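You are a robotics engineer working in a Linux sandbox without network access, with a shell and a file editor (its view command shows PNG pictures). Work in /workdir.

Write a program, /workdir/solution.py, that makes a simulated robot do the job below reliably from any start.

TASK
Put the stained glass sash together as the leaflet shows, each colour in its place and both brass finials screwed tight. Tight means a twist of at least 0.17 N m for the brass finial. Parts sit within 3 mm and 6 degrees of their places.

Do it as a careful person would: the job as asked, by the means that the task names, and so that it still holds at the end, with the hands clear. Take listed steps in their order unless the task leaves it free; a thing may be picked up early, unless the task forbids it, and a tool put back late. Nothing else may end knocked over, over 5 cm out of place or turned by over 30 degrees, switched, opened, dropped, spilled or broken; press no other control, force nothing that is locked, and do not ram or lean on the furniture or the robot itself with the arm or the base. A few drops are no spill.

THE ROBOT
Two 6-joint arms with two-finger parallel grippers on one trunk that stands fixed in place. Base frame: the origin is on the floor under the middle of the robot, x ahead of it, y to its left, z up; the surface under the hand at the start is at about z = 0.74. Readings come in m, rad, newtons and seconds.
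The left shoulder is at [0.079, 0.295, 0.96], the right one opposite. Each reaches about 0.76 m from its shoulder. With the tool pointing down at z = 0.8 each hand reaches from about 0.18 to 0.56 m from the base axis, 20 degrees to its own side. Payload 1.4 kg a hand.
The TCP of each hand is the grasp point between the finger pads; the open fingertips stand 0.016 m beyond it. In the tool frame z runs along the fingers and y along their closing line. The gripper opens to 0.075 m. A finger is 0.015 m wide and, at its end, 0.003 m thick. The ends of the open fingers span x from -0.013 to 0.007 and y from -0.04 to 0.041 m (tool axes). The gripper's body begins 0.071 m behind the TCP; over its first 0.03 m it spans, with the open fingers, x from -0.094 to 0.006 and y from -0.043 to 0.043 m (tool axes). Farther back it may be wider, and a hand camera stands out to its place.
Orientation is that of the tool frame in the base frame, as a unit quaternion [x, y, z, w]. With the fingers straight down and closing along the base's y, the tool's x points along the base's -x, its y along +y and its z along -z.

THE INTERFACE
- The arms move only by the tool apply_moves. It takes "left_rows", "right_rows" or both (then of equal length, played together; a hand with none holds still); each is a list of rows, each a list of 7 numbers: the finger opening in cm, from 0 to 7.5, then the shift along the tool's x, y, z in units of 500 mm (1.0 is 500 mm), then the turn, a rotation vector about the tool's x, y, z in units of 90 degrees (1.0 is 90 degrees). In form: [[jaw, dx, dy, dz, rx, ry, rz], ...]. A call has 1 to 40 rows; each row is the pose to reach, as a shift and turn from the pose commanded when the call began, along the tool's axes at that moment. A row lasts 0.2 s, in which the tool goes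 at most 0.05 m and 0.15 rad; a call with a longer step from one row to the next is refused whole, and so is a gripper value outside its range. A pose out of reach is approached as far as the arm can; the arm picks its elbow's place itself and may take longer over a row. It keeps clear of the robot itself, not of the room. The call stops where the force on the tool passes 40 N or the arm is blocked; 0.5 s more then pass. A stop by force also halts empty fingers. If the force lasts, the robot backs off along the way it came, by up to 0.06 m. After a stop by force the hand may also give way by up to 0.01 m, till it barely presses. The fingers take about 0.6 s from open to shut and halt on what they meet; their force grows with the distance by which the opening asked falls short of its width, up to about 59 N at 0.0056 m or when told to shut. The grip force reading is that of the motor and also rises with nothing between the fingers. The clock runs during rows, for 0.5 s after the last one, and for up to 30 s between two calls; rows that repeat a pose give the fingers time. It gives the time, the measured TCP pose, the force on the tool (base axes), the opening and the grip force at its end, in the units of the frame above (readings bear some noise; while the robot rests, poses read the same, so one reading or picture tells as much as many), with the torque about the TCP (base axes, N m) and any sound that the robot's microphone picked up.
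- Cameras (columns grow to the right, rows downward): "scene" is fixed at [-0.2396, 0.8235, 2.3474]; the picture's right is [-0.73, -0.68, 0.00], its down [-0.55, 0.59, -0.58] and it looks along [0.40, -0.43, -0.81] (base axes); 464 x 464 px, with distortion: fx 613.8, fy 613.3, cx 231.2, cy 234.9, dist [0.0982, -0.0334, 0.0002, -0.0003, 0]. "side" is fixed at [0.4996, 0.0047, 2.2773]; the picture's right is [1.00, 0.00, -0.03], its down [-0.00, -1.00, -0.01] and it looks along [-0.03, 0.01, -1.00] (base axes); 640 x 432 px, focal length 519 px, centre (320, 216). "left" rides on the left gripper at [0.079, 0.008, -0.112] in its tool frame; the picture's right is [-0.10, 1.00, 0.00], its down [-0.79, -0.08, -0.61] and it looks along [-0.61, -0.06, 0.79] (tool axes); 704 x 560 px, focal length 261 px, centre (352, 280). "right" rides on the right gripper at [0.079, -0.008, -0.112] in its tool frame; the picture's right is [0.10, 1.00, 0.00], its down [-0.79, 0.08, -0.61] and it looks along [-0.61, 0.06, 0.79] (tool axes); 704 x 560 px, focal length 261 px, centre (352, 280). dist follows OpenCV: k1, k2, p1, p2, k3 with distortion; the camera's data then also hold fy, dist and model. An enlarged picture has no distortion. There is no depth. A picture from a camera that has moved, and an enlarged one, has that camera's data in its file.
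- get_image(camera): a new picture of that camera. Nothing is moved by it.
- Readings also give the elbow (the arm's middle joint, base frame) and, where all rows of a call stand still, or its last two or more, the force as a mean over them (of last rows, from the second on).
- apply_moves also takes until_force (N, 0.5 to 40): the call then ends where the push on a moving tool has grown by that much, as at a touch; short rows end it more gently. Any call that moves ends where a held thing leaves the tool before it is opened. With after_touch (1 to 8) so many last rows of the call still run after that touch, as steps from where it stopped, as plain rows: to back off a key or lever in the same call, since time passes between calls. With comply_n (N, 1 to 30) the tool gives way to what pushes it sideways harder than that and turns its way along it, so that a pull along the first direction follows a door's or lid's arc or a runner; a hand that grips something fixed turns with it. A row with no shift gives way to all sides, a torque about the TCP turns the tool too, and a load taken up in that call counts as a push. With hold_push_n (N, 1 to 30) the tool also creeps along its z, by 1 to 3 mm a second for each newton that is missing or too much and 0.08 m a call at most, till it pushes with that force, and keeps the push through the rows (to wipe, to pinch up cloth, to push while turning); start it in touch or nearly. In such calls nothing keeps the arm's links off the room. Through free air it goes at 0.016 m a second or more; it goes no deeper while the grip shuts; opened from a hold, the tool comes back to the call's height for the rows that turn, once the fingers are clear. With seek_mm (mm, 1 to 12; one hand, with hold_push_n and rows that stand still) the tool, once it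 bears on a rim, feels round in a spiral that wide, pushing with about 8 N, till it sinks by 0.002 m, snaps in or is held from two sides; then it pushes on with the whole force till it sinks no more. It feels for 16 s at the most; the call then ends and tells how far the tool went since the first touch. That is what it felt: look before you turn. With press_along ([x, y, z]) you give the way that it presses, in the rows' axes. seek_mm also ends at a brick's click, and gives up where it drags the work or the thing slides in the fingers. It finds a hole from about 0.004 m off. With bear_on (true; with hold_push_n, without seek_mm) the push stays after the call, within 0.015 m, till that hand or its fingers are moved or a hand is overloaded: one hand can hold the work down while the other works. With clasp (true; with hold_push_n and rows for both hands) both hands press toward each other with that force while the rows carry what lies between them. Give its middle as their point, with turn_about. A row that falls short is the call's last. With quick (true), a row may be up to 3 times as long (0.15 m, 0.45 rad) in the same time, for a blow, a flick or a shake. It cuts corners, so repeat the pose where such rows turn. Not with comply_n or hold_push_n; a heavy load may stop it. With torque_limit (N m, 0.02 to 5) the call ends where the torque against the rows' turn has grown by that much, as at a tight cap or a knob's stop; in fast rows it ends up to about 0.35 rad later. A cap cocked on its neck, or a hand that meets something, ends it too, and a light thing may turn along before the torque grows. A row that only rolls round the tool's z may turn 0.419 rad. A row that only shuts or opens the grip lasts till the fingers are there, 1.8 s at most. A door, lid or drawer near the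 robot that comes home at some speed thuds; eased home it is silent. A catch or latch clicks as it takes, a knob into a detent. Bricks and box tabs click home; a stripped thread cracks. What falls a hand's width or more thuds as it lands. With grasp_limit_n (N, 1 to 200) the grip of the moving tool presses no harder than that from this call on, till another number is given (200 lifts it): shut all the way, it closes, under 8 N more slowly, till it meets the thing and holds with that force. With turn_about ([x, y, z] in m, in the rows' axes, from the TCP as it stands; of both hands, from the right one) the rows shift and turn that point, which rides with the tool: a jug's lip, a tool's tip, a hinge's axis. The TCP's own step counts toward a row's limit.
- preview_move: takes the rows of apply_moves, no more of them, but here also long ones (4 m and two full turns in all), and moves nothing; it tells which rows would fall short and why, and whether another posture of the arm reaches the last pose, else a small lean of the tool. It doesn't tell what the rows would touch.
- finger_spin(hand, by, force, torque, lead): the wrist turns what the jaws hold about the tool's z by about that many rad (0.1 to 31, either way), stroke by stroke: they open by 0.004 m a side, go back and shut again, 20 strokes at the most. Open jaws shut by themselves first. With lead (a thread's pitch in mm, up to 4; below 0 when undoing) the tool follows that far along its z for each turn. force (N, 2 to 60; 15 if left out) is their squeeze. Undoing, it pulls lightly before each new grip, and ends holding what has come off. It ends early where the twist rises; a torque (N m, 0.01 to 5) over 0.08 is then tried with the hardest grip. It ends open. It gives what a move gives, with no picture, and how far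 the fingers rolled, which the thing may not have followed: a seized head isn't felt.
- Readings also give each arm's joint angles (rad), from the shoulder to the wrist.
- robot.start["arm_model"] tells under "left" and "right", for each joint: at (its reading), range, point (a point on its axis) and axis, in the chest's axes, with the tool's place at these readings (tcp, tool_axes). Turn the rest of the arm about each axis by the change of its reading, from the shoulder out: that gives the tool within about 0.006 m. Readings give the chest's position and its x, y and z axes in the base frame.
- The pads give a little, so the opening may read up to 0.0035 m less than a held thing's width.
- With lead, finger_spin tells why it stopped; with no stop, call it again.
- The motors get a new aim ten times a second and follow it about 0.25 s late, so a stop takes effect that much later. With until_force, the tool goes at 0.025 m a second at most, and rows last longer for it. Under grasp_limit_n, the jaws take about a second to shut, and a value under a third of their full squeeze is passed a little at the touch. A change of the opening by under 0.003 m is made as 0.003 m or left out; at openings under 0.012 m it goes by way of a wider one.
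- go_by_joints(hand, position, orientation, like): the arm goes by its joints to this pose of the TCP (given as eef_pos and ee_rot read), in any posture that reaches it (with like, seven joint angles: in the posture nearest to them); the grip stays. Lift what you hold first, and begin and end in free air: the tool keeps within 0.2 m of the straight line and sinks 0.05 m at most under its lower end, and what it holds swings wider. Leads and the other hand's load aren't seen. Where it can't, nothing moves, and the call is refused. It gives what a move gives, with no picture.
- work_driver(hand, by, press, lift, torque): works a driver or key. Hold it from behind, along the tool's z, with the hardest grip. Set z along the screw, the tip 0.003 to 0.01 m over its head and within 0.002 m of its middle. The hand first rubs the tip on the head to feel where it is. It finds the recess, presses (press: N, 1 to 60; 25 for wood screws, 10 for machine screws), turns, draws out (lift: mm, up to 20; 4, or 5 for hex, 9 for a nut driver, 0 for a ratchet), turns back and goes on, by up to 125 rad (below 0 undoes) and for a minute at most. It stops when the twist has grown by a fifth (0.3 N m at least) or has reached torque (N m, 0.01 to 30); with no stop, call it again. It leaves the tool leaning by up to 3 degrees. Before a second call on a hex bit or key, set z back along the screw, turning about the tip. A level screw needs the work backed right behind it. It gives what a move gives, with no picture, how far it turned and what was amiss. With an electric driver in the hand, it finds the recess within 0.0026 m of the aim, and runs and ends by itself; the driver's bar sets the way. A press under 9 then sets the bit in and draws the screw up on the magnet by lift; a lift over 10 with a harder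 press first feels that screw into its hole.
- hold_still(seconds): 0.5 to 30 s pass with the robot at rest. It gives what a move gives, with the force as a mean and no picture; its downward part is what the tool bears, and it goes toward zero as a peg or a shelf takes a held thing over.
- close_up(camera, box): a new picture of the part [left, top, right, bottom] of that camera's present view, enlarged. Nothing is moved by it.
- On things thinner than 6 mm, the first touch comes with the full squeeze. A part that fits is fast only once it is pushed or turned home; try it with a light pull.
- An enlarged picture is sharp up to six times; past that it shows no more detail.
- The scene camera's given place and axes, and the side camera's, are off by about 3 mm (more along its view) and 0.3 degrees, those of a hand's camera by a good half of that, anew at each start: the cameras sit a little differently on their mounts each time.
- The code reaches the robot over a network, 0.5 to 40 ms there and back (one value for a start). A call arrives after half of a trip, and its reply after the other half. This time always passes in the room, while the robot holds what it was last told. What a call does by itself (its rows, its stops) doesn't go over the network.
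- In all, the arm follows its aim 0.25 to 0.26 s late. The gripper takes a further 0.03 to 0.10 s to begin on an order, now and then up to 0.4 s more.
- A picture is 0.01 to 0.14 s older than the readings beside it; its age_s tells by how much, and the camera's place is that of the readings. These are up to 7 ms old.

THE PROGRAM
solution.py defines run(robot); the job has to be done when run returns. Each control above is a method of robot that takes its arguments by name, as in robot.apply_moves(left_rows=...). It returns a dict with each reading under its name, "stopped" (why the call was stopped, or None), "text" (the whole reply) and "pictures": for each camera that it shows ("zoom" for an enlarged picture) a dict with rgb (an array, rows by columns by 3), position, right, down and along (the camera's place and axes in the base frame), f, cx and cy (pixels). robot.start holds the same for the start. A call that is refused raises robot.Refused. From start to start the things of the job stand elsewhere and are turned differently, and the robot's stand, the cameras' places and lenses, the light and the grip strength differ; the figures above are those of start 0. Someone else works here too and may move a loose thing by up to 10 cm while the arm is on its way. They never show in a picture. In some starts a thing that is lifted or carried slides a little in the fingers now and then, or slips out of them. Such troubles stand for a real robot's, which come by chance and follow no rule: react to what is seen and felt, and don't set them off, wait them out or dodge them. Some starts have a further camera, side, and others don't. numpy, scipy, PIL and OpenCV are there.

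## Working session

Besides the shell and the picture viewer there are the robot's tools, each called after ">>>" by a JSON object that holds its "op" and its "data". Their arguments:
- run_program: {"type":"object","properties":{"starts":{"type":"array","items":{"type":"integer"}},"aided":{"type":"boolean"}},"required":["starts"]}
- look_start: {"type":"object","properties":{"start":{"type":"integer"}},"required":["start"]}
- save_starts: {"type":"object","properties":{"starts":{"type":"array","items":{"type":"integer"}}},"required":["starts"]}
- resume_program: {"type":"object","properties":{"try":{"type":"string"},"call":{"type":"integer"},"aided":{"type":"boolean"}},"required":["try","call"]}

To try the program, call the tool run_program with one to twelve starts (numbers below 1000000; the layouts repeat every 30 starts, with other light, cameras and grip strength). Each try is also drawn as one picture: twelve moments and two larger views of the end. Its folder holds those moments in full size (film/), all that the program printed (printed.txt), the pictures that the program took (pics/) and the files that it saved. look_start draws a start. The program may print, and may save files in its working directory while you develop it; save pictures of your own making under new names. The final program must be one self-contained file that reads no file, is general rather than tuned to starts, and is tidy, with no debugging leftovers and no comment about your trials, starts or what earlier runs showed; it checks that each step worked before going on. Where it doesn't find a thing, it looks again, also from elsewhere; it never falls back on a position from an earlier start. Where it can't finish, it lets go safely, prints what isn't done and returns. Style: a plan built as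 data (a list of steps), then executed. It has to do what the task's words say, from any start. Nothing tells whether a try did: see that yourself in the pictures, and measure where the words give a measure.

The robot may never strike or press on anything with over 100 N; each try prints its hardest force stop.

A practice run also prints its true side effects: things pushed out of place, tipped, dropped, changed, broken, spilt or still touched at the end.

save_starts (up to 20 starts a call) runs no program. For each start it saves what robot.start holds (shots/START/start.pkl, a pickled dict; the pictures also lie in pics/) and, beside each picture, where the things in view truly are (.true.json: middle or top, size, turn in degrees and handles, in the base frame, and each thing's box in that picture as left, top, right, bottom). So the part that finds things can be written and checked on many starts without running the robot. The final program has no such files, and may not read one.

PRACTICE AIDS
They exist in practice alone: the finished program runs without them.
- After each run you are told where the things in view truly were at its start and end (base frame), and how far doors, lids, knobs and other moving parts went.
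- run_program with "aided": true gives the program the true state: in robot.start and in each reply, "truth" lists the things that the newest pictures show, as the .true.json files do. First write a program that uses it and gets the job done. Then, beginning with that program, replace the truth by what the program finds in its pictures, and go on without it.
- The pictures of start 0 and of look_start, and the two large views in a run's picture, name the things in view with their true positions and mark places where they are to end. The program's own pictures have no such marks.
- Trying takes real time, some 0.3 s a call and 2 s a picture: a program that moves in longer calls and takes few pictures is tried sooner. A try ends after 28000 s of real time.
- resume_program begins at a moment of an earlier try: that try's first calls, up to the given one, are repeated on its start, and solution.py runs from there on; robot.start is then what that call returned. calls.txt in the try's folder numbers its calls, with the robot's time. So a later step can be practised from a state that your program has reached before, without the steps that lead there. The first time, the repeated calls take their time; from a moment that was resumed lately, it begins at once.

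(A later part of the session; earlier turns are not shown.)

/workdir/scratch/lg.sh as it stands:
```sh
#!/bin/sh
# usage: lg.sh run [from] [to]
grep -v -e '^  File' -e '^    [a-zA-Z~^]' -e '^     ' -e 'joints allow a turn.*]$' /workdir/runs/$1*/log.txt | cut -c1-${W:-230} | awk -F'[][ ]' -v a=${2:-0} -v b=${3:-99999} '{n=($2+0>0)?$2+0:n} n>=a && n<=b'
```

>>> {"op": "run_program", "data": {"starts": [90,94,95,96,98,99,101,102,106,110,113,117]}}

```text
start 90: the program ran to its end; ended at 496 s after 248 calls; force stops 0; side effects: or mullion is still touched; picture: runs/023_start90/film.png
truly, at the start (base frame, m): sash frame middle [0.514, 0.026, 0.837], turned -90.0 degrees; upright bar middle [0.339, 0.453, 0.828], turned -82.0 degrees; upright bar middle [0.408, 0.463, 0.828], turned -82.0 degrees; blue pane middle [0.57, 0.29, 0.778], turned -81.0 degrees; red pane middle [0.584, -0.26, 0.778], turned -108.0 degrees; blue pane middle [0.47, -0.223, 0.778], turned -108.0 degrees; yellow pane middle [0.527, -0.241, 0.778], turned -108.0 degrees; green pane middle [0.689, 0.308, 0.778], turned -81.0 degrees; yellow pane middle [0.629, 0.299, 0.778], turned -81.0 degrees; cross bar middle [0.371, 0.339, 0.747], turned -109.0 degrees; cross bar middle [0.444, 0.11, 0.747], turned -98.0 degrees; cross bar middle [0.625, 0.071, 0.747], turned 34.0 degrees; head rail middle [0.359, -0.072, 0.75], turned 94.0 degrees; brass finial middle [0.377, 0.179, 0.752], turned -73.0 degrees; brass finial middle [0.615, -0.045, 0.752], turned -154.0 degrees; mullion block middle [0.374, 0.458, 0.751], turned -82.0 degrees
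truly, at the end (base frame, m): sash frame middle [0.357, -0.05, 0.837], turned -90.0 degrees; upright bar middle [0.357, -0.094, 0.831], turned 89.0 degrees; upright bar middle [0.409, 0.463, 0.867], turned -83.0 degrees; blue pane middle [0.463, 0.259, 0.778], turned -67.0 degrees; red pane middle [0.584, -0.26, 0.778], turned -108.0 degrees; blue pane middle [0.47, -0.223, 0.778], turned -108.0 degrees; yellow pane middle [0.527, -0.241, 0.778], turned -108.0 degrees; green pane middle [0.573, 0.306, 0.778], turned -67.0 degrees; yellow pane middle [0.518, 0.282, 0.778], turned -67.0 degrees; cross bar middle [0.371, 0.339, 0.747], turned -109.0 degrees; cross bar middle [0.444, 0.11, 0.747], turned -98.0 degrees; cross bar middle [0.399, -0.338, 0.747], turned -40.0 degrees; head rail middle [0.439, -0.454, 0.75], turned 27.0 degrees; brass finial middle [0.341, 0.2, 0.752], turned 19.0 degrees; brass finial middle [0.615, -0.045, 0.752], turned -154.0 degrees; mullion block middle [0.373, 0.459, 0.751], turned -82.0 degrees
done 3 of 19 troubles 15 ['108:the rack stands a little elsewhere', '112:the rack stands a little elsewhere']

start 94: the program ran to its end; ended at 472 s after 264 calls; force stops 0; side effects: none; picture: runs/023_start94/film.png
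truly, at the start (base frame, m): sash frame middle [0.511, -0.037, 0.837], turned -83.0 degrees; upright bar middle [0.371, 0.38, 0.828], turned -80.0 degrees; upright bar middle [0.44, 0.392, 0.828], turned -80.0 degrees; blue pane middle [0.492, 0.201, 0.778], turned -86.0 degrees; red pane middle [0.534, -0.303, 0.778], turned -105.0 degrees; blue pane middle [0.418, -0.271, 0.778], turned -105.0 degrees; yellow pane middle [0.476, -0.287, 0.778], turned -105.0 degrees; green pane middle [0.612, 0.21, 0.778], turned -86.0 degrees; yellow pane middle [0.552, 0.205, 0.778], turned -86.0 degrees; cross bar middle [0.364, 0.193, 0.747], turned -69.0 degrees; cross bar middle [0.257, -0.15, 0.747], turned 87.0 degrees; cross bar middle [0.69, 0.09, 0.747], turned 132.0 degrees; head rail middle [0.311, -0.081, 0.75], turned -86.0 degrees; brass finial middle [0.694, 0.276, 0.752], turned -36.0 degrees; brass finial middle [0.412, -0.169, 0.752], turned -134.0 degrees; mullion block middle [0.406, 0.386, 0.751], turned -80.0 degrees
truly, at the end (base frame, m): sash frame middle [0.37, 0.073, 0.837], turned -88.0 degrees; upright bar middle [0.371, 0.029, 0.831], turned 92.0 degrees; upright bar middle [0.369, 0.117, 0.831], turned 92.0 degrees; blue pane middle [0.367, 0.16, 0.798], turned -88.0 degrees; red pane middle [0.534, -0.303, 0.778], turned -105.0 degrees; blue pane middle [0.418, -0.271, 0.778], turned -105.0 degrees; yellow pane middle [0.476, -0.287, 0.778], turned -105.0 degrees; green pane middle [0.602, 0.227, 0.778], turned -71.0 degrees; yellow pane middle [0.545, 0.208, 0.778], turned -71.0 degrees; cross bar middle [0.417, -0.446, 0.747], turned 178.0 degrees; cross bar middle [0.344, -0.55, 0.747], turned -22.0 degrees; cross bar middle [0.509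, -0.07, 0.747], turned 89.0 degrees; head rail middle [0.411, 0.491, 0.75], turned -2.0 degrees; brass finial middle [0.29, 0.002, 0.752], turned 10.0 degrees; brass finial middle [0.412, -0.169, 0.752], turned -134.0 degrees; mullion block middle [0.406, 0.386, 0.751], turned -80.0 degrees
done 5 of 19 troubles 8 ['262:the left hand finds no free way', '262:the left hand finds no free way']

start 95: the program ran to its end; ended at 1411 s after 853 calls; force stops 0; side effects: none; picture: runs/023_start95/film.png
truly, at the start (base frame, m): sash frame middle [0.514, 0.012, 0.837], turned -82.0 degrees; upright bar middle [0.415, 0.455, 0.828], turned -87.0 degrees; upright bar middle [0.485, 0.459, 0.828], turned -87.0 degrees; blue pane middle [0.516, 0.297, 0.778], turned -80.0 degrees; red pane middle [0.571, -0.259, 0.778], turned -92.0 degrees; blue pane middle [0.451, -0.255, 0.778], turned -92.0 degrees; yellow pane middle [0.511, -0.257, 0.778], turned -92.0 degrees; green pane middle [0.635, 0.317, 0.778], turned -80.0 degrees; yellow pane middle [0.576, 0.307, 0.778], turned -80.0 degrees; cross bar middle [0.414, 0.032, 0.747], turned 81.0 degrees; cross bar middle [0.656, 0.133, 0.747], turned -7.0 degrees; cross bar middle [0.398, -0.107, 0.747], turned -71.0 degrees; head rail middle [0.319, 0.003, 0.75], turned -100.0 degrees; brass finial middle [0.32, 0.341, 0.752], turned -21.0 degrees; brass finial middle [0.381, -0.227, 0.752], turned -126.0 degrees; mullion block middle [0.45, 0.457, 0.751], turned -87.0 degrees
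truly, at the end (base frame, m): sash frame middle [0.332, -0.001, 0.837], turned -90.0 degrees; upright bar middle [0.333, -0.045, 0.831], turned 90.0 degrees; upright bar middle [0.332, 0.043, 0.831], turned 91.0 degrees; blue pane middle [0.332, 0.087, 0.798], turned -90.0 degrees; red pane middle [0.333, -0.001, 0.798], turned -89.0 degrees; blue pane middle [0.333, -0.088, 0.798], turned -90.0 degrees; yellow pane middle [0.333, -0.088, 0.87], turned 90.0 degrees; green pane middle [0.332, 0.0, 0.87], turned -90.0 degrees; yellow pane middle [0.332, 0.087, 0.87], turned 90.0 degrees; cross bar middle [0.332, -0.002, 0.834], turned 90.0 degrees; cross bar middle [0.332, 0.086, 0.834], turned -89.0 degrees; cross bar middle [0.332, -0.088, 0.834], turned -90.0 degrees; head rail middle [0.333, -0.001, 0.913], turned -90.0 degrees; brass finial middle [0.332, 0.136, 0.939], turned 100.0 degrees; brass finial middle [0.332, -0.137, 0.939], turned -89.0 degrees; mullion block middle [0.45, 0.457, 0.751], turned -87.0 degrees
done 19 of 19 troubles 0 []

start 96: the program ran to its end; ended at 1631 s after 1103 calls; force stops 0; side effects: none; picture: runs/023_start96/film.png
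truly, at the start (base frame, m): sash frame middle [0.651, 0.03, 0.837], turned 143.0 degrees; upright bar middle [0.42, 0.428, 0.828], turned -120.0 degrees; upright bar middle [0.48, 0.393, 0.828], turned -120.0 degrees; blue pane middle [0.432, 0.279, 0.778], turned -112.0 degrees; red pane middle [0.582, -0.313, 0.778], turned -107.0 degrees; blue pane middle [0.467, -0.278, 0.778], turned -107.0 degrees; yellow pane middle [0.524, -0.296, 0.778], turned -107.0 degrees; green pane middle [0.543, 0.234, 0.778], turned -112.0 degrees; yellow pane middle [0.487, 0.257, 0.778], turned -112.0 degrees; cross bar middle [0.628, 0.22, 0.747], turned 66.0 degrees; cross bar middle [0.448, -0.02, 0.747], turned -79.0 degrees; cross bar middle [0.554, -0.193, 0.747], turned -169.0 degrees; head rail middle [0.322, 0.028, 0.75], turned 99.0 degrees; brass finial middle [0.294, 0.352, 0.752], turned 134.0 degrees; brass finial middle [0.348, -0.215, 0.752], turned 92.0 degrees; mullion block middle [0.45, 0.41, 0.751], turned -120.0 degrees
truly, at the end (base frame, m): sash frame middle [0.402, 0.017, 0.837], turned 100.0 degrees; upright bar middle [0.395, 0.06, 0.831], turned 98.0 degrees; upright bar middle [0.41, -0.027, 0.831], turned 99.0 degrees; blue pane middle [0.388, 0.103, 0.798], turned -80.0 degrees; red pane middle [0.403, 0.017, 0.798], turned -80.0 degrees; blue pane middle [0.417, -0.07, 0.798], turned -81.0 degrees; yellow pane middle [0.417, -0.07, 0.87], turned -81.0 degrees; green pane middle [0.402, 0.017, 0.87], turned 100.0 degrees; yellow pane middle [0.388, 0.103, 0.87], turned 100.0 degrees; cross bar middle [0.388, 0.104, 0.834], turned -80.0 degrees; cross bar middle [0.417, -0.07, 0.834], turned -81.0 degrees; cross bar middle [0.402, 0.017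, 0.834], turned -80.0 degrees; head rail middle [0.402, 0.017, 0.913], turned -80.0 degrees; brass finial middle [0.38, 0.151, 0.939], turned 66.0 degrees; brass finial middle [0.425, -0.117, 0.939], turned -171.0 degrees; mullion block middle [0.45, 0.41, 0.751], turned -120.0 degrees
done 19 of 19 troubles 1 ["648:the frame isn't where it was"]

start 98: the program ran to its end; ended at 1127 s after 708 calls; force stops 0; side effects: none; picture: runs/023_start98/film.png
truly, at the start (base frame, m): sash frame middle [0.475, -0.084, 0.837], turned -91.0 degrees; upright bar middle [0.3, 0.35, 0.828], turned -98.0 degrees; upright bar middle [0.369, 0.34, 0.828], turned -98.0 degrees; blue pane middle [0.342, 0.237, 0.778], turned -100.0 degrees; red pane middle [0.521, -0.313, 0.778], turned -90.0 degrees; blue pane middle [0.401, -0.314, 0.778], turned -90.0 degrees; yellow pane middle [0.461, -0.314, 0.778], turned -90.0 degrees; green pane middle [0.46, 0.216, 0.778], turned -100.0 degrees; yellow pane middle [0.401, 0.226, 0.778], turned -100.0 degrees; cross bar middle [0.611, 0.069, 0.747], turned 174.0 degrees; cross bar middle [0.589, -0.095, 0.747], turned 13.0 degrees; cross bar middle [0.407, -0.409, 0.747], turned -18.0 degrees; head rail middle [0.324, -0.063, 0.75], turned -83.0 degrees; brass finial middle [0.546, 0.118, 0.752], turned 92.0 degrees; brass finial middle [0.394, -0.128, 0.752], turned -135.0 degrees; mullion block middle [0.335, 0.345, 0.751], turned -98.0 degrees
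truly, at the end (base frame, m): sash frame middle [0.376, -0.055, 0.837], turned -91.0 degrees; upright bar middle [0.377, -0.012, 0.831], turned 89.0 degrees; upright bar middle [0.375, -0.099, 0.831], turned 89.0 degrees; blue pane middle [0.378, 0.031, 0.798], turned -92.0 degrees; red pane middle [0.375, -0.056, 0.798], turned 89.0 degrees; blue pane middle [0.375, -0.143, 0.798], turned -91.0 degrees; yellow pane middle [0.375, -0.143, 0.87], turned 89.0 degrees; green pane middle [0.376, -0.056, 0.87], turned -91.0 degrees; yellow pane middle [0.378, 0.031, 0.87], turned -91.0 degrees; cross bar middle [0.378, 0.031, 0.834], turned 89.0 degrees; cross bar middle [0.376, -0.056, 0.834], turned 89.0 degrees; cross bar middle [0.375, -0.143, 0.834], turned 89.0 degrees; head rail middle [0.376, -0.056, 0.913], turned 89.0 degrees; brass finial middle [0.546, 0.118, 0.752], turned 92.0 degrees; brass finial middle [0.258, 0.101, 0.752], turned 158.0 degrees; mullion block middle [0.334, 0.345, 0.751], turned -98.0 degrees
done 14 of 19 troubles 9 ["67:the finial isn't where it was", '588:the left hand finds no free way']

start 99: the program ran to its end; ended at 1710 s after 1077 calls; force stops 0; side effects: none; picture: runs/023_start99/film.png
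truly, at the start (base frame, m): sash frame middle [0.564, 0.254, 0.837], turned 1.0 degrees; upright bar middle [0.343, 0.518, 0.828], turned -92.0 degrees; upright bar middle [0.413, 0.516, 0.828], turned -92.0 degrees; blue pane middle [0.439, 0.391, 0.778], turned -89.0 degrees; red pane middle [0.652, -0.137, 0.778], turned -88.0 degrees; blue pane middle [0.532, -0.141, 0.778], turned -88.0 degrees; yellow pane middle [0.592, -0.139, 0.778], turned -88.0 degrees; green pane middle [0.559, 0.393, 0.778], turned -89.0 degrees; yellow pane middle [0.499, 0.392, 0.778], turned -89.0 degrees; cross bar middle [0.341, 0.354, 0.747], turned 100.0 degrees; cross bar middle [0.62, 0.045, 0.747], turned 63.0 degrees; cross bar middle [0.265, -0.063, 0.747], turned 47.0 degrees; head rail middle [0.43, 0.021, 0.75], turned -80.0 degrees; brass finial middle [0.404, 0.593, 0.752], turned 60.0 degrees; brass finial middle [0.255, 0.2, 0.752], turned 85.0 degrees; mullion block middle [0.378, 0.517, 0.751], turned -92.0 degrees
truly, at the end (base frame, m): sash frame middle [0.35, -0.012, 0.837], turned -88.0 degrees; upright bar middle [0.349, 0.031, 0.831], turned 92.0 degrees; upright bar middle [0.351, -0.056, 0.831], turned 92.0 degrees; blue pane middle [0.347, 0.076, 0.798], turned 92.0 degrees; red pane middle [0.349, -0.013, 0.798], turned -88.0 degrees; blue pane middle [0.353, -0.1, 0.798], turned -88.0 degrees; yellow pane middle [0.353, -0.1, 0.87], turned -88.0 degrees; green pane middle [0.35, -0.012, 0.87], turned 92.0 degrees; yellow pane middle [0.347, 0.075, 0.87], turned 92.0 degrees; cross bar middle [0.348, 0.075, 0.834], turned 92.0 degrees; cross bar middle [0.35, -0.012, 0.834], turned 92.0 degrees; cross bar middle [0.353, -0.1, 0.834], turned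 92.0 degrees; head rail middle [0.35, -0.012, 0.913], turned -88.0 degrees; brass finial middle [0.354, -0.149, 0.939], turned 101.0 degrees; brass finial middle [0.345, 0.124, 0.939], turned 114.0 degrees; mullion block middle [0.378, 0.517, 0.751], turned -92.0 degrees
done 19 of 19 troubles 7 ['81:the finial stands a little elsewhere', '440:the green pane stands a little elsewhere']

start 101: the program ran to its end; ended at 434 s after 264 calls; force stops 0; side effects: or mullion is still touched; picture: runs/023_start101/film.png
truly, at the start (base frame, m): sash frame middle [0.492, -0.096, 0.837], turned -80.0 degrees; upright bar middle [0.344, 0.315, 0.828], turned -98.0 degrees; upright bar middle [0.413, 0.305, 0.828], turned -98.0 degrees; blue pane middle [0.491, 0.176, 0.778], turned -88.0 degrees; red pane middle [0.559, -0.406, 0.778], turned -86.0 degrees; blue pane middle [0.44, -0.415, 0.778], turned -86.0 degrees; yellow pane middle [0.5, -0.41, 0.778], turned -86.0 degrees; green pane middle [0.611, 0.181, 0.778], turned -88.0 degrees; yellow pane middle [0.551, 0.179, 0.778], turned -88.0 degrees; cross bar middle [0.695, -0.09, 0.747], turned -102.0 degrees; cross bar middle [0.386, 0.012, 0.747], turned 87.0 degrees; cross bar middle [0.613, -0.091, 0.747], turned -55.0 degrees; head rail middle [0.338, -0.36, 0.75], turned 76.0 degrees; brass finial middle [0.415, 0.149, 0.752], turned 135.0 degrees; brass finial middle [0.64, -0.268, 0.752], turned -73.0 degrees; mullion block middle [0.379, 0.31, 0.751], turned -98.0 degrees
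truly, at the end (base frame, m): sash frame middle [0.386, -0.003, 0.837], turned -91.0 degrees; upright bar middle [0.342, 0.292, 0.833], turned -98.0 degrees; upright bar middle [0.385, -0.046, 0.831], turned 89.0 degrees; blue pane middle [0.474, 0.178, 0.778], turned -88.0 degrees; red pane middle [0.559, -0.406, 0.778], turned -86.0 degrees; blue pane middle [0.44, -0.415, 0.778], turned -86.0 degrees; yellow pane middle [0.5, -0.41, 0.778], turned -86.0 degrees; green pane middle [0.594, 0.183, 0.778], turned -88.0 degrees; yellow pane middle [0.534, 0.181, 0.778], turned -88.0 degrees; cross bar middle [0.507, -0.06, 0.747], turned -101.0 degrees; cross bar middle [0.434, 0.432, 0.747], turned 157.0 degrees; cross bar middle [0.304, 0.032, 0.747], turned -95.0 degrees; head rail middle [0.338, -0.36, 0.75], turned 76.0 degrees; brass finial middle [0.304, -0.058, 0.752], turned 17.0 degrees; brass finial middle [0.427, -0.309, 0.752], turned -105.0 degrees; mullion block middle [0.379, 0.304, 0.751], turned -98.0 degrees
done 3 of 19 troubles 15 ["193:the upright isn't where it was", "199:the upright isn't where it was"]

start 102: the program ran to its end; ended at 1485 s after 851 calls; force stops 0; side effects: none; picture: runs/023_start102/film.png
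truly, at the start (base frame, m): sash frame middle [0.674, 0.068, 0.837], turned -18.0 degrees; upright bar middle [0.442, 0.526, 0.828], turned -98.0 degrees; upright bar middle [0.512, 0.517, 0.828], turned -98.0 degrees; blue pane middle [0.374, 0.383, 0.778], turned -97.0 degrees; red pane middle [0.573, -0.184, 0.778], turned -91.0 degrees; blue pane middle [0.453, -0.183, 0.778], turned -91.0 degrees; yellow pane middle [0.513, -0.184, 0.778], turned -91.0 degrees; green pane middle [0.493, 0.369, 0.778], turned -97.0 degrees; yellow pane middle [0.433, 0.376, 0.778], turned -97.0 degrees; cross bar middle [0.563, 0.227, 0.747], turned 172.0 degrees; cross bar middle [0.448, 0.055, 0.747], turned -40.0 degrees; cross bar middle [0.342, -0.218, 0.747], turned -8.0 degrees; head rail middle [0.445, -0.085, 0.75], turned 8.0 degrees; brass finial middle [0.358, 0.517, 0.752], turned 159.0 degrees; brass finial middle [0.313, -0.165, 0.752], turned 28.0 degrees; pane rack middle [0.433, 0.376, 0.75], turned -97.0 degrees
truly, at the end (base frame, m): sash frame middle [0.363, 0.06, 0.837], turned -100.0 degrees; upright bar middle [0.371, 0.103, 0.831], turned 80.0 degrees; upright bar middle [0.356, 0.017, 0.831], turned 80.0 degrees; blue pane middle [0.378, 0.146, 0.798], turned 81.0 degrees; red pane middle [0.364, 0.06, 0.798], turned -100.0 degrees; blue pane middle [0.349, -0.027, 0.798], turned -100.0 degrees; yellow pane middle [0.348, -0.025, 0.87], turned -100.0 degrees; green pane middle [0.363, 0.061, 0.87], turned 80.0 degrees; yellow pane middle [0.378, 0.146, 0.87], turned 80.0 degrees; cross bar middle [0.379, 0.146, 0.834], turned 80.0 degrees; cross bar middle [0.349, -0.026, 0.834], turned 80.0 degrees; cross bar middle [0.364, 0.06, 0.834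], turned 80.0 degrees; head rail middle [0.363, 0.061, 0.913], turned 80.0 degrees; brass finial middle [0.387, 0.194, 0.939], turned 135.0 degrees; brass finial middle [0.34, -0.074, 0.939], turned -109.0 degrees; pane rack middle [0.432, 0.376, 0.75], turned -97.0 degrees
done 19 of 19 troubles 0 []

start 106: the program ran to its end; ended at 1566 s after 971 calls; force stops 0; side effects: none; picture: runs/023_start106/film.png
truly, at the start (base frame, m): sash frame middle [0.539, -0.016, 0.837], turned -79.0 degrees; upright bar middle [0.41, 0.362, 0.828], turned -99.0 degrees; upright bar middle [0.479, 0.352, 0.828], turned -99.0 degrees; blue pane middle [0.474, 0.229, 0.778], turned -94.0 degrees; red pane middle [0.485, -0.297, 0.778], turned -62.0 degrees; blue pane middle [0.379, -0.354, 0.778], turned -62.0 degrees; yellow pane middle [0.432, -0.325, 0.778], turned -62.0 degrees; green pane middle [0.594, 0.222, 0.778], turned -94.0 degrees; yellow pane middle [0.534, 0.225, 0.778], turned -94.0 degrees; cross bar middle [0.657, 0.271, 0.747], turned 87.0 degrees; cross bar middle [0.35, 0.253, 0.747], turned -29.0 degrees; cross bar middle [0.295, -0.304, 0.747], turned -105.0 degrees; head rail middle [0.397, 0.02, 0.75], turned 92.0 degrees; brass finial middle [0.33, 0.183, 0.752], turned 83.0 degrees; brass finial middle [0.321, -0.146, 0.752], turned 36.0 degrees; mullion block middle [0.445, 0.357, 0.751], turned -99.0 degrees
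truly, at the end (base frame, m): sash frame middle [0.378, -0.045, 0.837], turned -81.0 degrees; upright bar middle [0.372, -0.003, 0.831], turned 99.0 degrees; upright bar middle [0.385, -0.089, 0.831], turned 98.0 degrees; blue pane middle [0.365, 0.041, 0.798], turned -81.0 degrees; red pane middle [0.378, -0.046, 0.798], turned -81.0 degrees; blue pane middle [0.391, -0.133, 0.798], turned 99.0 degrees; yellow pane middle [0.391, -0.132, 0.87], turned -81.0 degrees; green pane middle [0.379, -0.045, 0.87], turned -81.0 degrees; yellow pane middle [0.365, 0.041, 0.87], turned 99.0 degrees; cross bar middle [0.378, -0.046, 0.834], turned 99.0 degrees; cross bar middle [0.365, 0.041, 0.834], turned -81.0 degrees; cross bar middle [0.391, -0.133, 0.834], turned -81.0 degrees; head rail middle [0.378, -0.045, 0.913], turned 99.0 degrees; brass finial middle [0.399, -0.18, 0.939], turned 123.0 degrees; brass finial middle [0.357, 0.089, 0.939], turned 130.0 degrees; mullion block middle [0.444, 0.357, 0.751], turned -99.0 degrees
done 19 of 19 troubles 0 []

start 110: the program ran to its end; ended at 791 s after 489 calls; force stops 0; side effects: none; picture: runs/023_start110/film.png
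truly, at the start (base frame, m): sash frame middle [0.614, 0.023, 0.837], turned -159.0 degrees; upright bar middle [0.53, 0.374, 0.828], turned -96.0 degrees; upright bar middle [0.6, 0.366, 0.828], turned -96.0 degrees; blue pane middle [0.491, 0.202, 0.778], turned -100.0 degrees; red pane middle [0.59, -0.315, 0.778], turned -90.0 degrees; blue pane middle [0.47, -0.315, 0.778], turned -90.0 degrees; yellow pane middle [0.53, -0.315, 0.778], turned -90.0 degrees; green pane middle [0.609, 0.18, 0.778], turned -100.0 degrees; yellow pane middle [0.55, 0.191, 0.778], turned -100.0 degrees; cross bar middle [0.326, 0.181, 0.747], turned -93.0 degrees; cross bar middle [0.538, -0.149, 0.747], turned 6.0 degrees; cross bar middle [0.626, -0.409, 0.747], turned 33.0 degrees; head rail middle [0.322, -0.059, 0.75], turned 80.0 degrees; brass finial middle [0.389, 0.217, 0.752], turned -126.0 degrees; brass finial middle [0.668, -0.297, 0.752], turned -74.0 degrees; pane rack middle [0.53, -0.315, 0.75], turned -90.0 degrees
truly, at the end (base frame, m): sash frame middle [0.365, 0.004, 0.837], turned -90.0 degrees; upright bar middle [0.365, 0.048, 0.831], turned 90.0 degrees; upright bar middle [0.366, -0.04, 0.831], turned -90.0 degrees; blue pane middle [0.364, 0.092, 0.798], turned 90.0 degrees; red pane middle [0.365, 0.004, 0.798], turned 90.0 degrees; blue pane middle [0.366, -0.084, 0.798], turned -89.0 degrees; yellow pane middle [0.507, -0.317, 0.778], turned -90.0 degrees; green pane middle [0.609, 0.183, 0.778], turned -100.0 degrees; yellow pane middle [0.55, 0.194, 0.778], turned -100.0 degrees; cross bar middle [0.365, 0.005, 0.834], turned -89.0 degrees; cross bar middle [0.533, -0.059, 0.75], turned 109.0 degrees; cross bar middle [0.366, -0.083, 0.834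], turned 90.0 degrees; head rail middle [0.464, -0.53, 0.75], turned -147.0 degrees; brass finial middle [0.375, 0.502, 0.752], turned -111.0 degrees; brass finial middle [0.43, -0.214, 0.752], turned -75.0 degrees
done 9 of 19 troubles 10 ["138:the finial isn't where it was", '429:the right hand was stopped: stopped in row 13 (right hand): ']

start 113: the program ran to its end; ended at 1188 s after 733 calls; force stops 0; side effects: none; picture: runs/023_start113/film.png
truly, at the start (base frame, m): sash frame middle [0.652, 0.006, 0.837], turned 140.0 degrees; upright bar middle [0.449, 0.374, 0.828], turned -82.0 degrees; upright bar middle [0.519, 0.385, 0.828], turned -82.0 degrees; blue pane middle [0.374, 0.236, 0.778], turned -105.0 degrees; red pane middle [0.509, -0.285, 0.778], turned -73.0 degrees; blue pane middle [0.395, -0.32, 0.778], turned -73.0 degrees; yellow pane middle [0.452, -0.303, 0.778], turned -73.0 degrees; green pane middle [0.491, 0.205, 0.778], turned -105.0 degrees; yellow pane middle [0.433, 0.22, 0.778], turned -105.0 degrees; cross bar middle [0.355, 0.405, 0.747], turned -47.0 degrees; cross bar middle [0.415, -0.175, 0.747], turned -14.0 degrees; cross bar middle [0.665, -0.203, 0.747], turned 104.0 degrees; head rail middle [0.303, -0.192, 0.75], turned 82.0 degrees; brass finial middle [0.694, 0.252, 0.752], turned -58.0 degrees; brass finial middle [0.528, -0.185, 0.752], turned 36.0 degrees; pane rack middle [0.452, -0.303, 0.75], turned -73.0 degrees
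truly, at the end (base frame, m): sash frame middle [0.652, 0.006, 0.837], turned 140.0 degrees; upright bar middle [0.449, 0.374, 0.828], turned -82.0 degrees; upright bar middle [0.519, 0.385, 0.828], turned -82.0 degrees; blue pane middle [0.374, 0.236, 0.778], turned -105.0 degrees; red pane middle [0.509, -0.285, 0.778], turned -73.0 degrees; blue pane middle [0.395, -0.32, 0.778], turned -73.0 degrees; yellow pane middle [0.452, -0.303, 0.778], turned -73.0 degrees; green pane middle [0.491, 0.205, 0.778], turned -105.0 degrees; yellow pane middle [0.433, 0.22, 0.778], turned -105.0 degrees; cross bar middle [0.355, 0.405, 0.747], turned -47.0 degrees; cross bar middle [0.415, -0.175, 0.747], turned -14.0 degrees; cross bar middle [0.665, -0.203, 0.747], turned 104.0 degrees; head rail middle [0.303, -0.192, 0.75], turned 82.0 degrees; brass finial middle [0.694, 0.252, 0.752], turned -58.0 degrees; brass finial middle [0.528, -0.185, 0.752], turned 36.0 degrees; mullion block middle [0.484, 0.379, 0.751], turned -82.0 degrees
done 0 of 19 troubles 8 ['97:not found: rack, block, head rail, cross bar, finial', '186:not found: block']

start 117: the program ran to its end; ended at 1489 s after 928 calls; force stops 0; side effects: none; picture: runs/023_start117/film.png
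truly, at the start (base frame, m): sash frame middle [0.616, 0.167, 0.837], turned -14.0 degrees; upright bar middle [0.439, 0.519, 0.828], turned -82.0 degrees; upright bar middle [0.508, 0.529, 0.828], turned -82.0 degrees; blue pane middle [0.359, 0.369, 0.778], turned -81.0 degrees; red pane middle [0.557, -0.209, 0.778], turned -92.0 degrees; blue pane middle [0.437, -0.205, 0.778], turned -92.0 degrees; yellow pane middle [0.497, -0.207, 0.778], turned -92.0 degrees; green pane middle [0.477, 0.387, 0.778], turned -81.0 degrees; yellow pane middle [0.418, 0.378, 0.778], turned -81.0 degrees; cross bar middle [0.533, 0.003, 0.747], turned -153.0 degrees; cross bar middle [0.347, 0.253, 0.747], turned 164.0 degrees; cross bar middle [0.43, 0.033, 0.747], turned 169.0 degrees; head rail middle [0.332, 0.039, 0.75], turned -93.0 degrees; brass finial middle [0.565, 0.414, 0.752], turned 85.0 degrees; brass finial middle [0.686, -0.042, 0.752], turned -60.0 degrees; pane rack middle [0.418, 0.378, 0.75], turned -81.0 degrees
truly, at the end (base frame, m): sash frame middle [0.344, 0.002, 0.837], turned -90.0 degrees; upright bar middle [0.344, -0.042, 0.831], turned 89.0 degrees; upright bar middle [0.344, 0.046, 0.831], turned 90.0 degrees; blue pane middle [0.345, 0.09, 0.798], turned 90.0 degrees; red pane middle [0.344, 0.002, 0.798], turned -90.0 degrees; blue pane middle [0.343, -0.086, 0.798], turned -91.0 degrees; yellow pane middle [0.344, -0.085, 0.87], turned -90.0 degrees; green pane middle [0.345, 0.001, 0.87], turned 90.0 degrees; yellow pane middle [0.345, 0.09, 0.87], turned 89.0 degrees; cross bar middle [0.344, -0.086, 0.834], turned -90.0 degrees; cross bar middle [0.344, 0.09, 0.834], turned 90.0 degrees; cross bar middle [0.344, 0.002, 0.834],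 turned 90.0 degrees; head rail middle [0.345, 0.002, 0.913], turned -90.0 degrees; brass finial middle [0.345, 0.138, 0.939], turned 121.0 degrees; brass finial middle [0.343, -0.134, 0.939], turned -97.0 degrees; pane rack middle [0.418, 0.378, 0.75], turned -81.0 degrees
done 19 of 19 troubles 0 []
```

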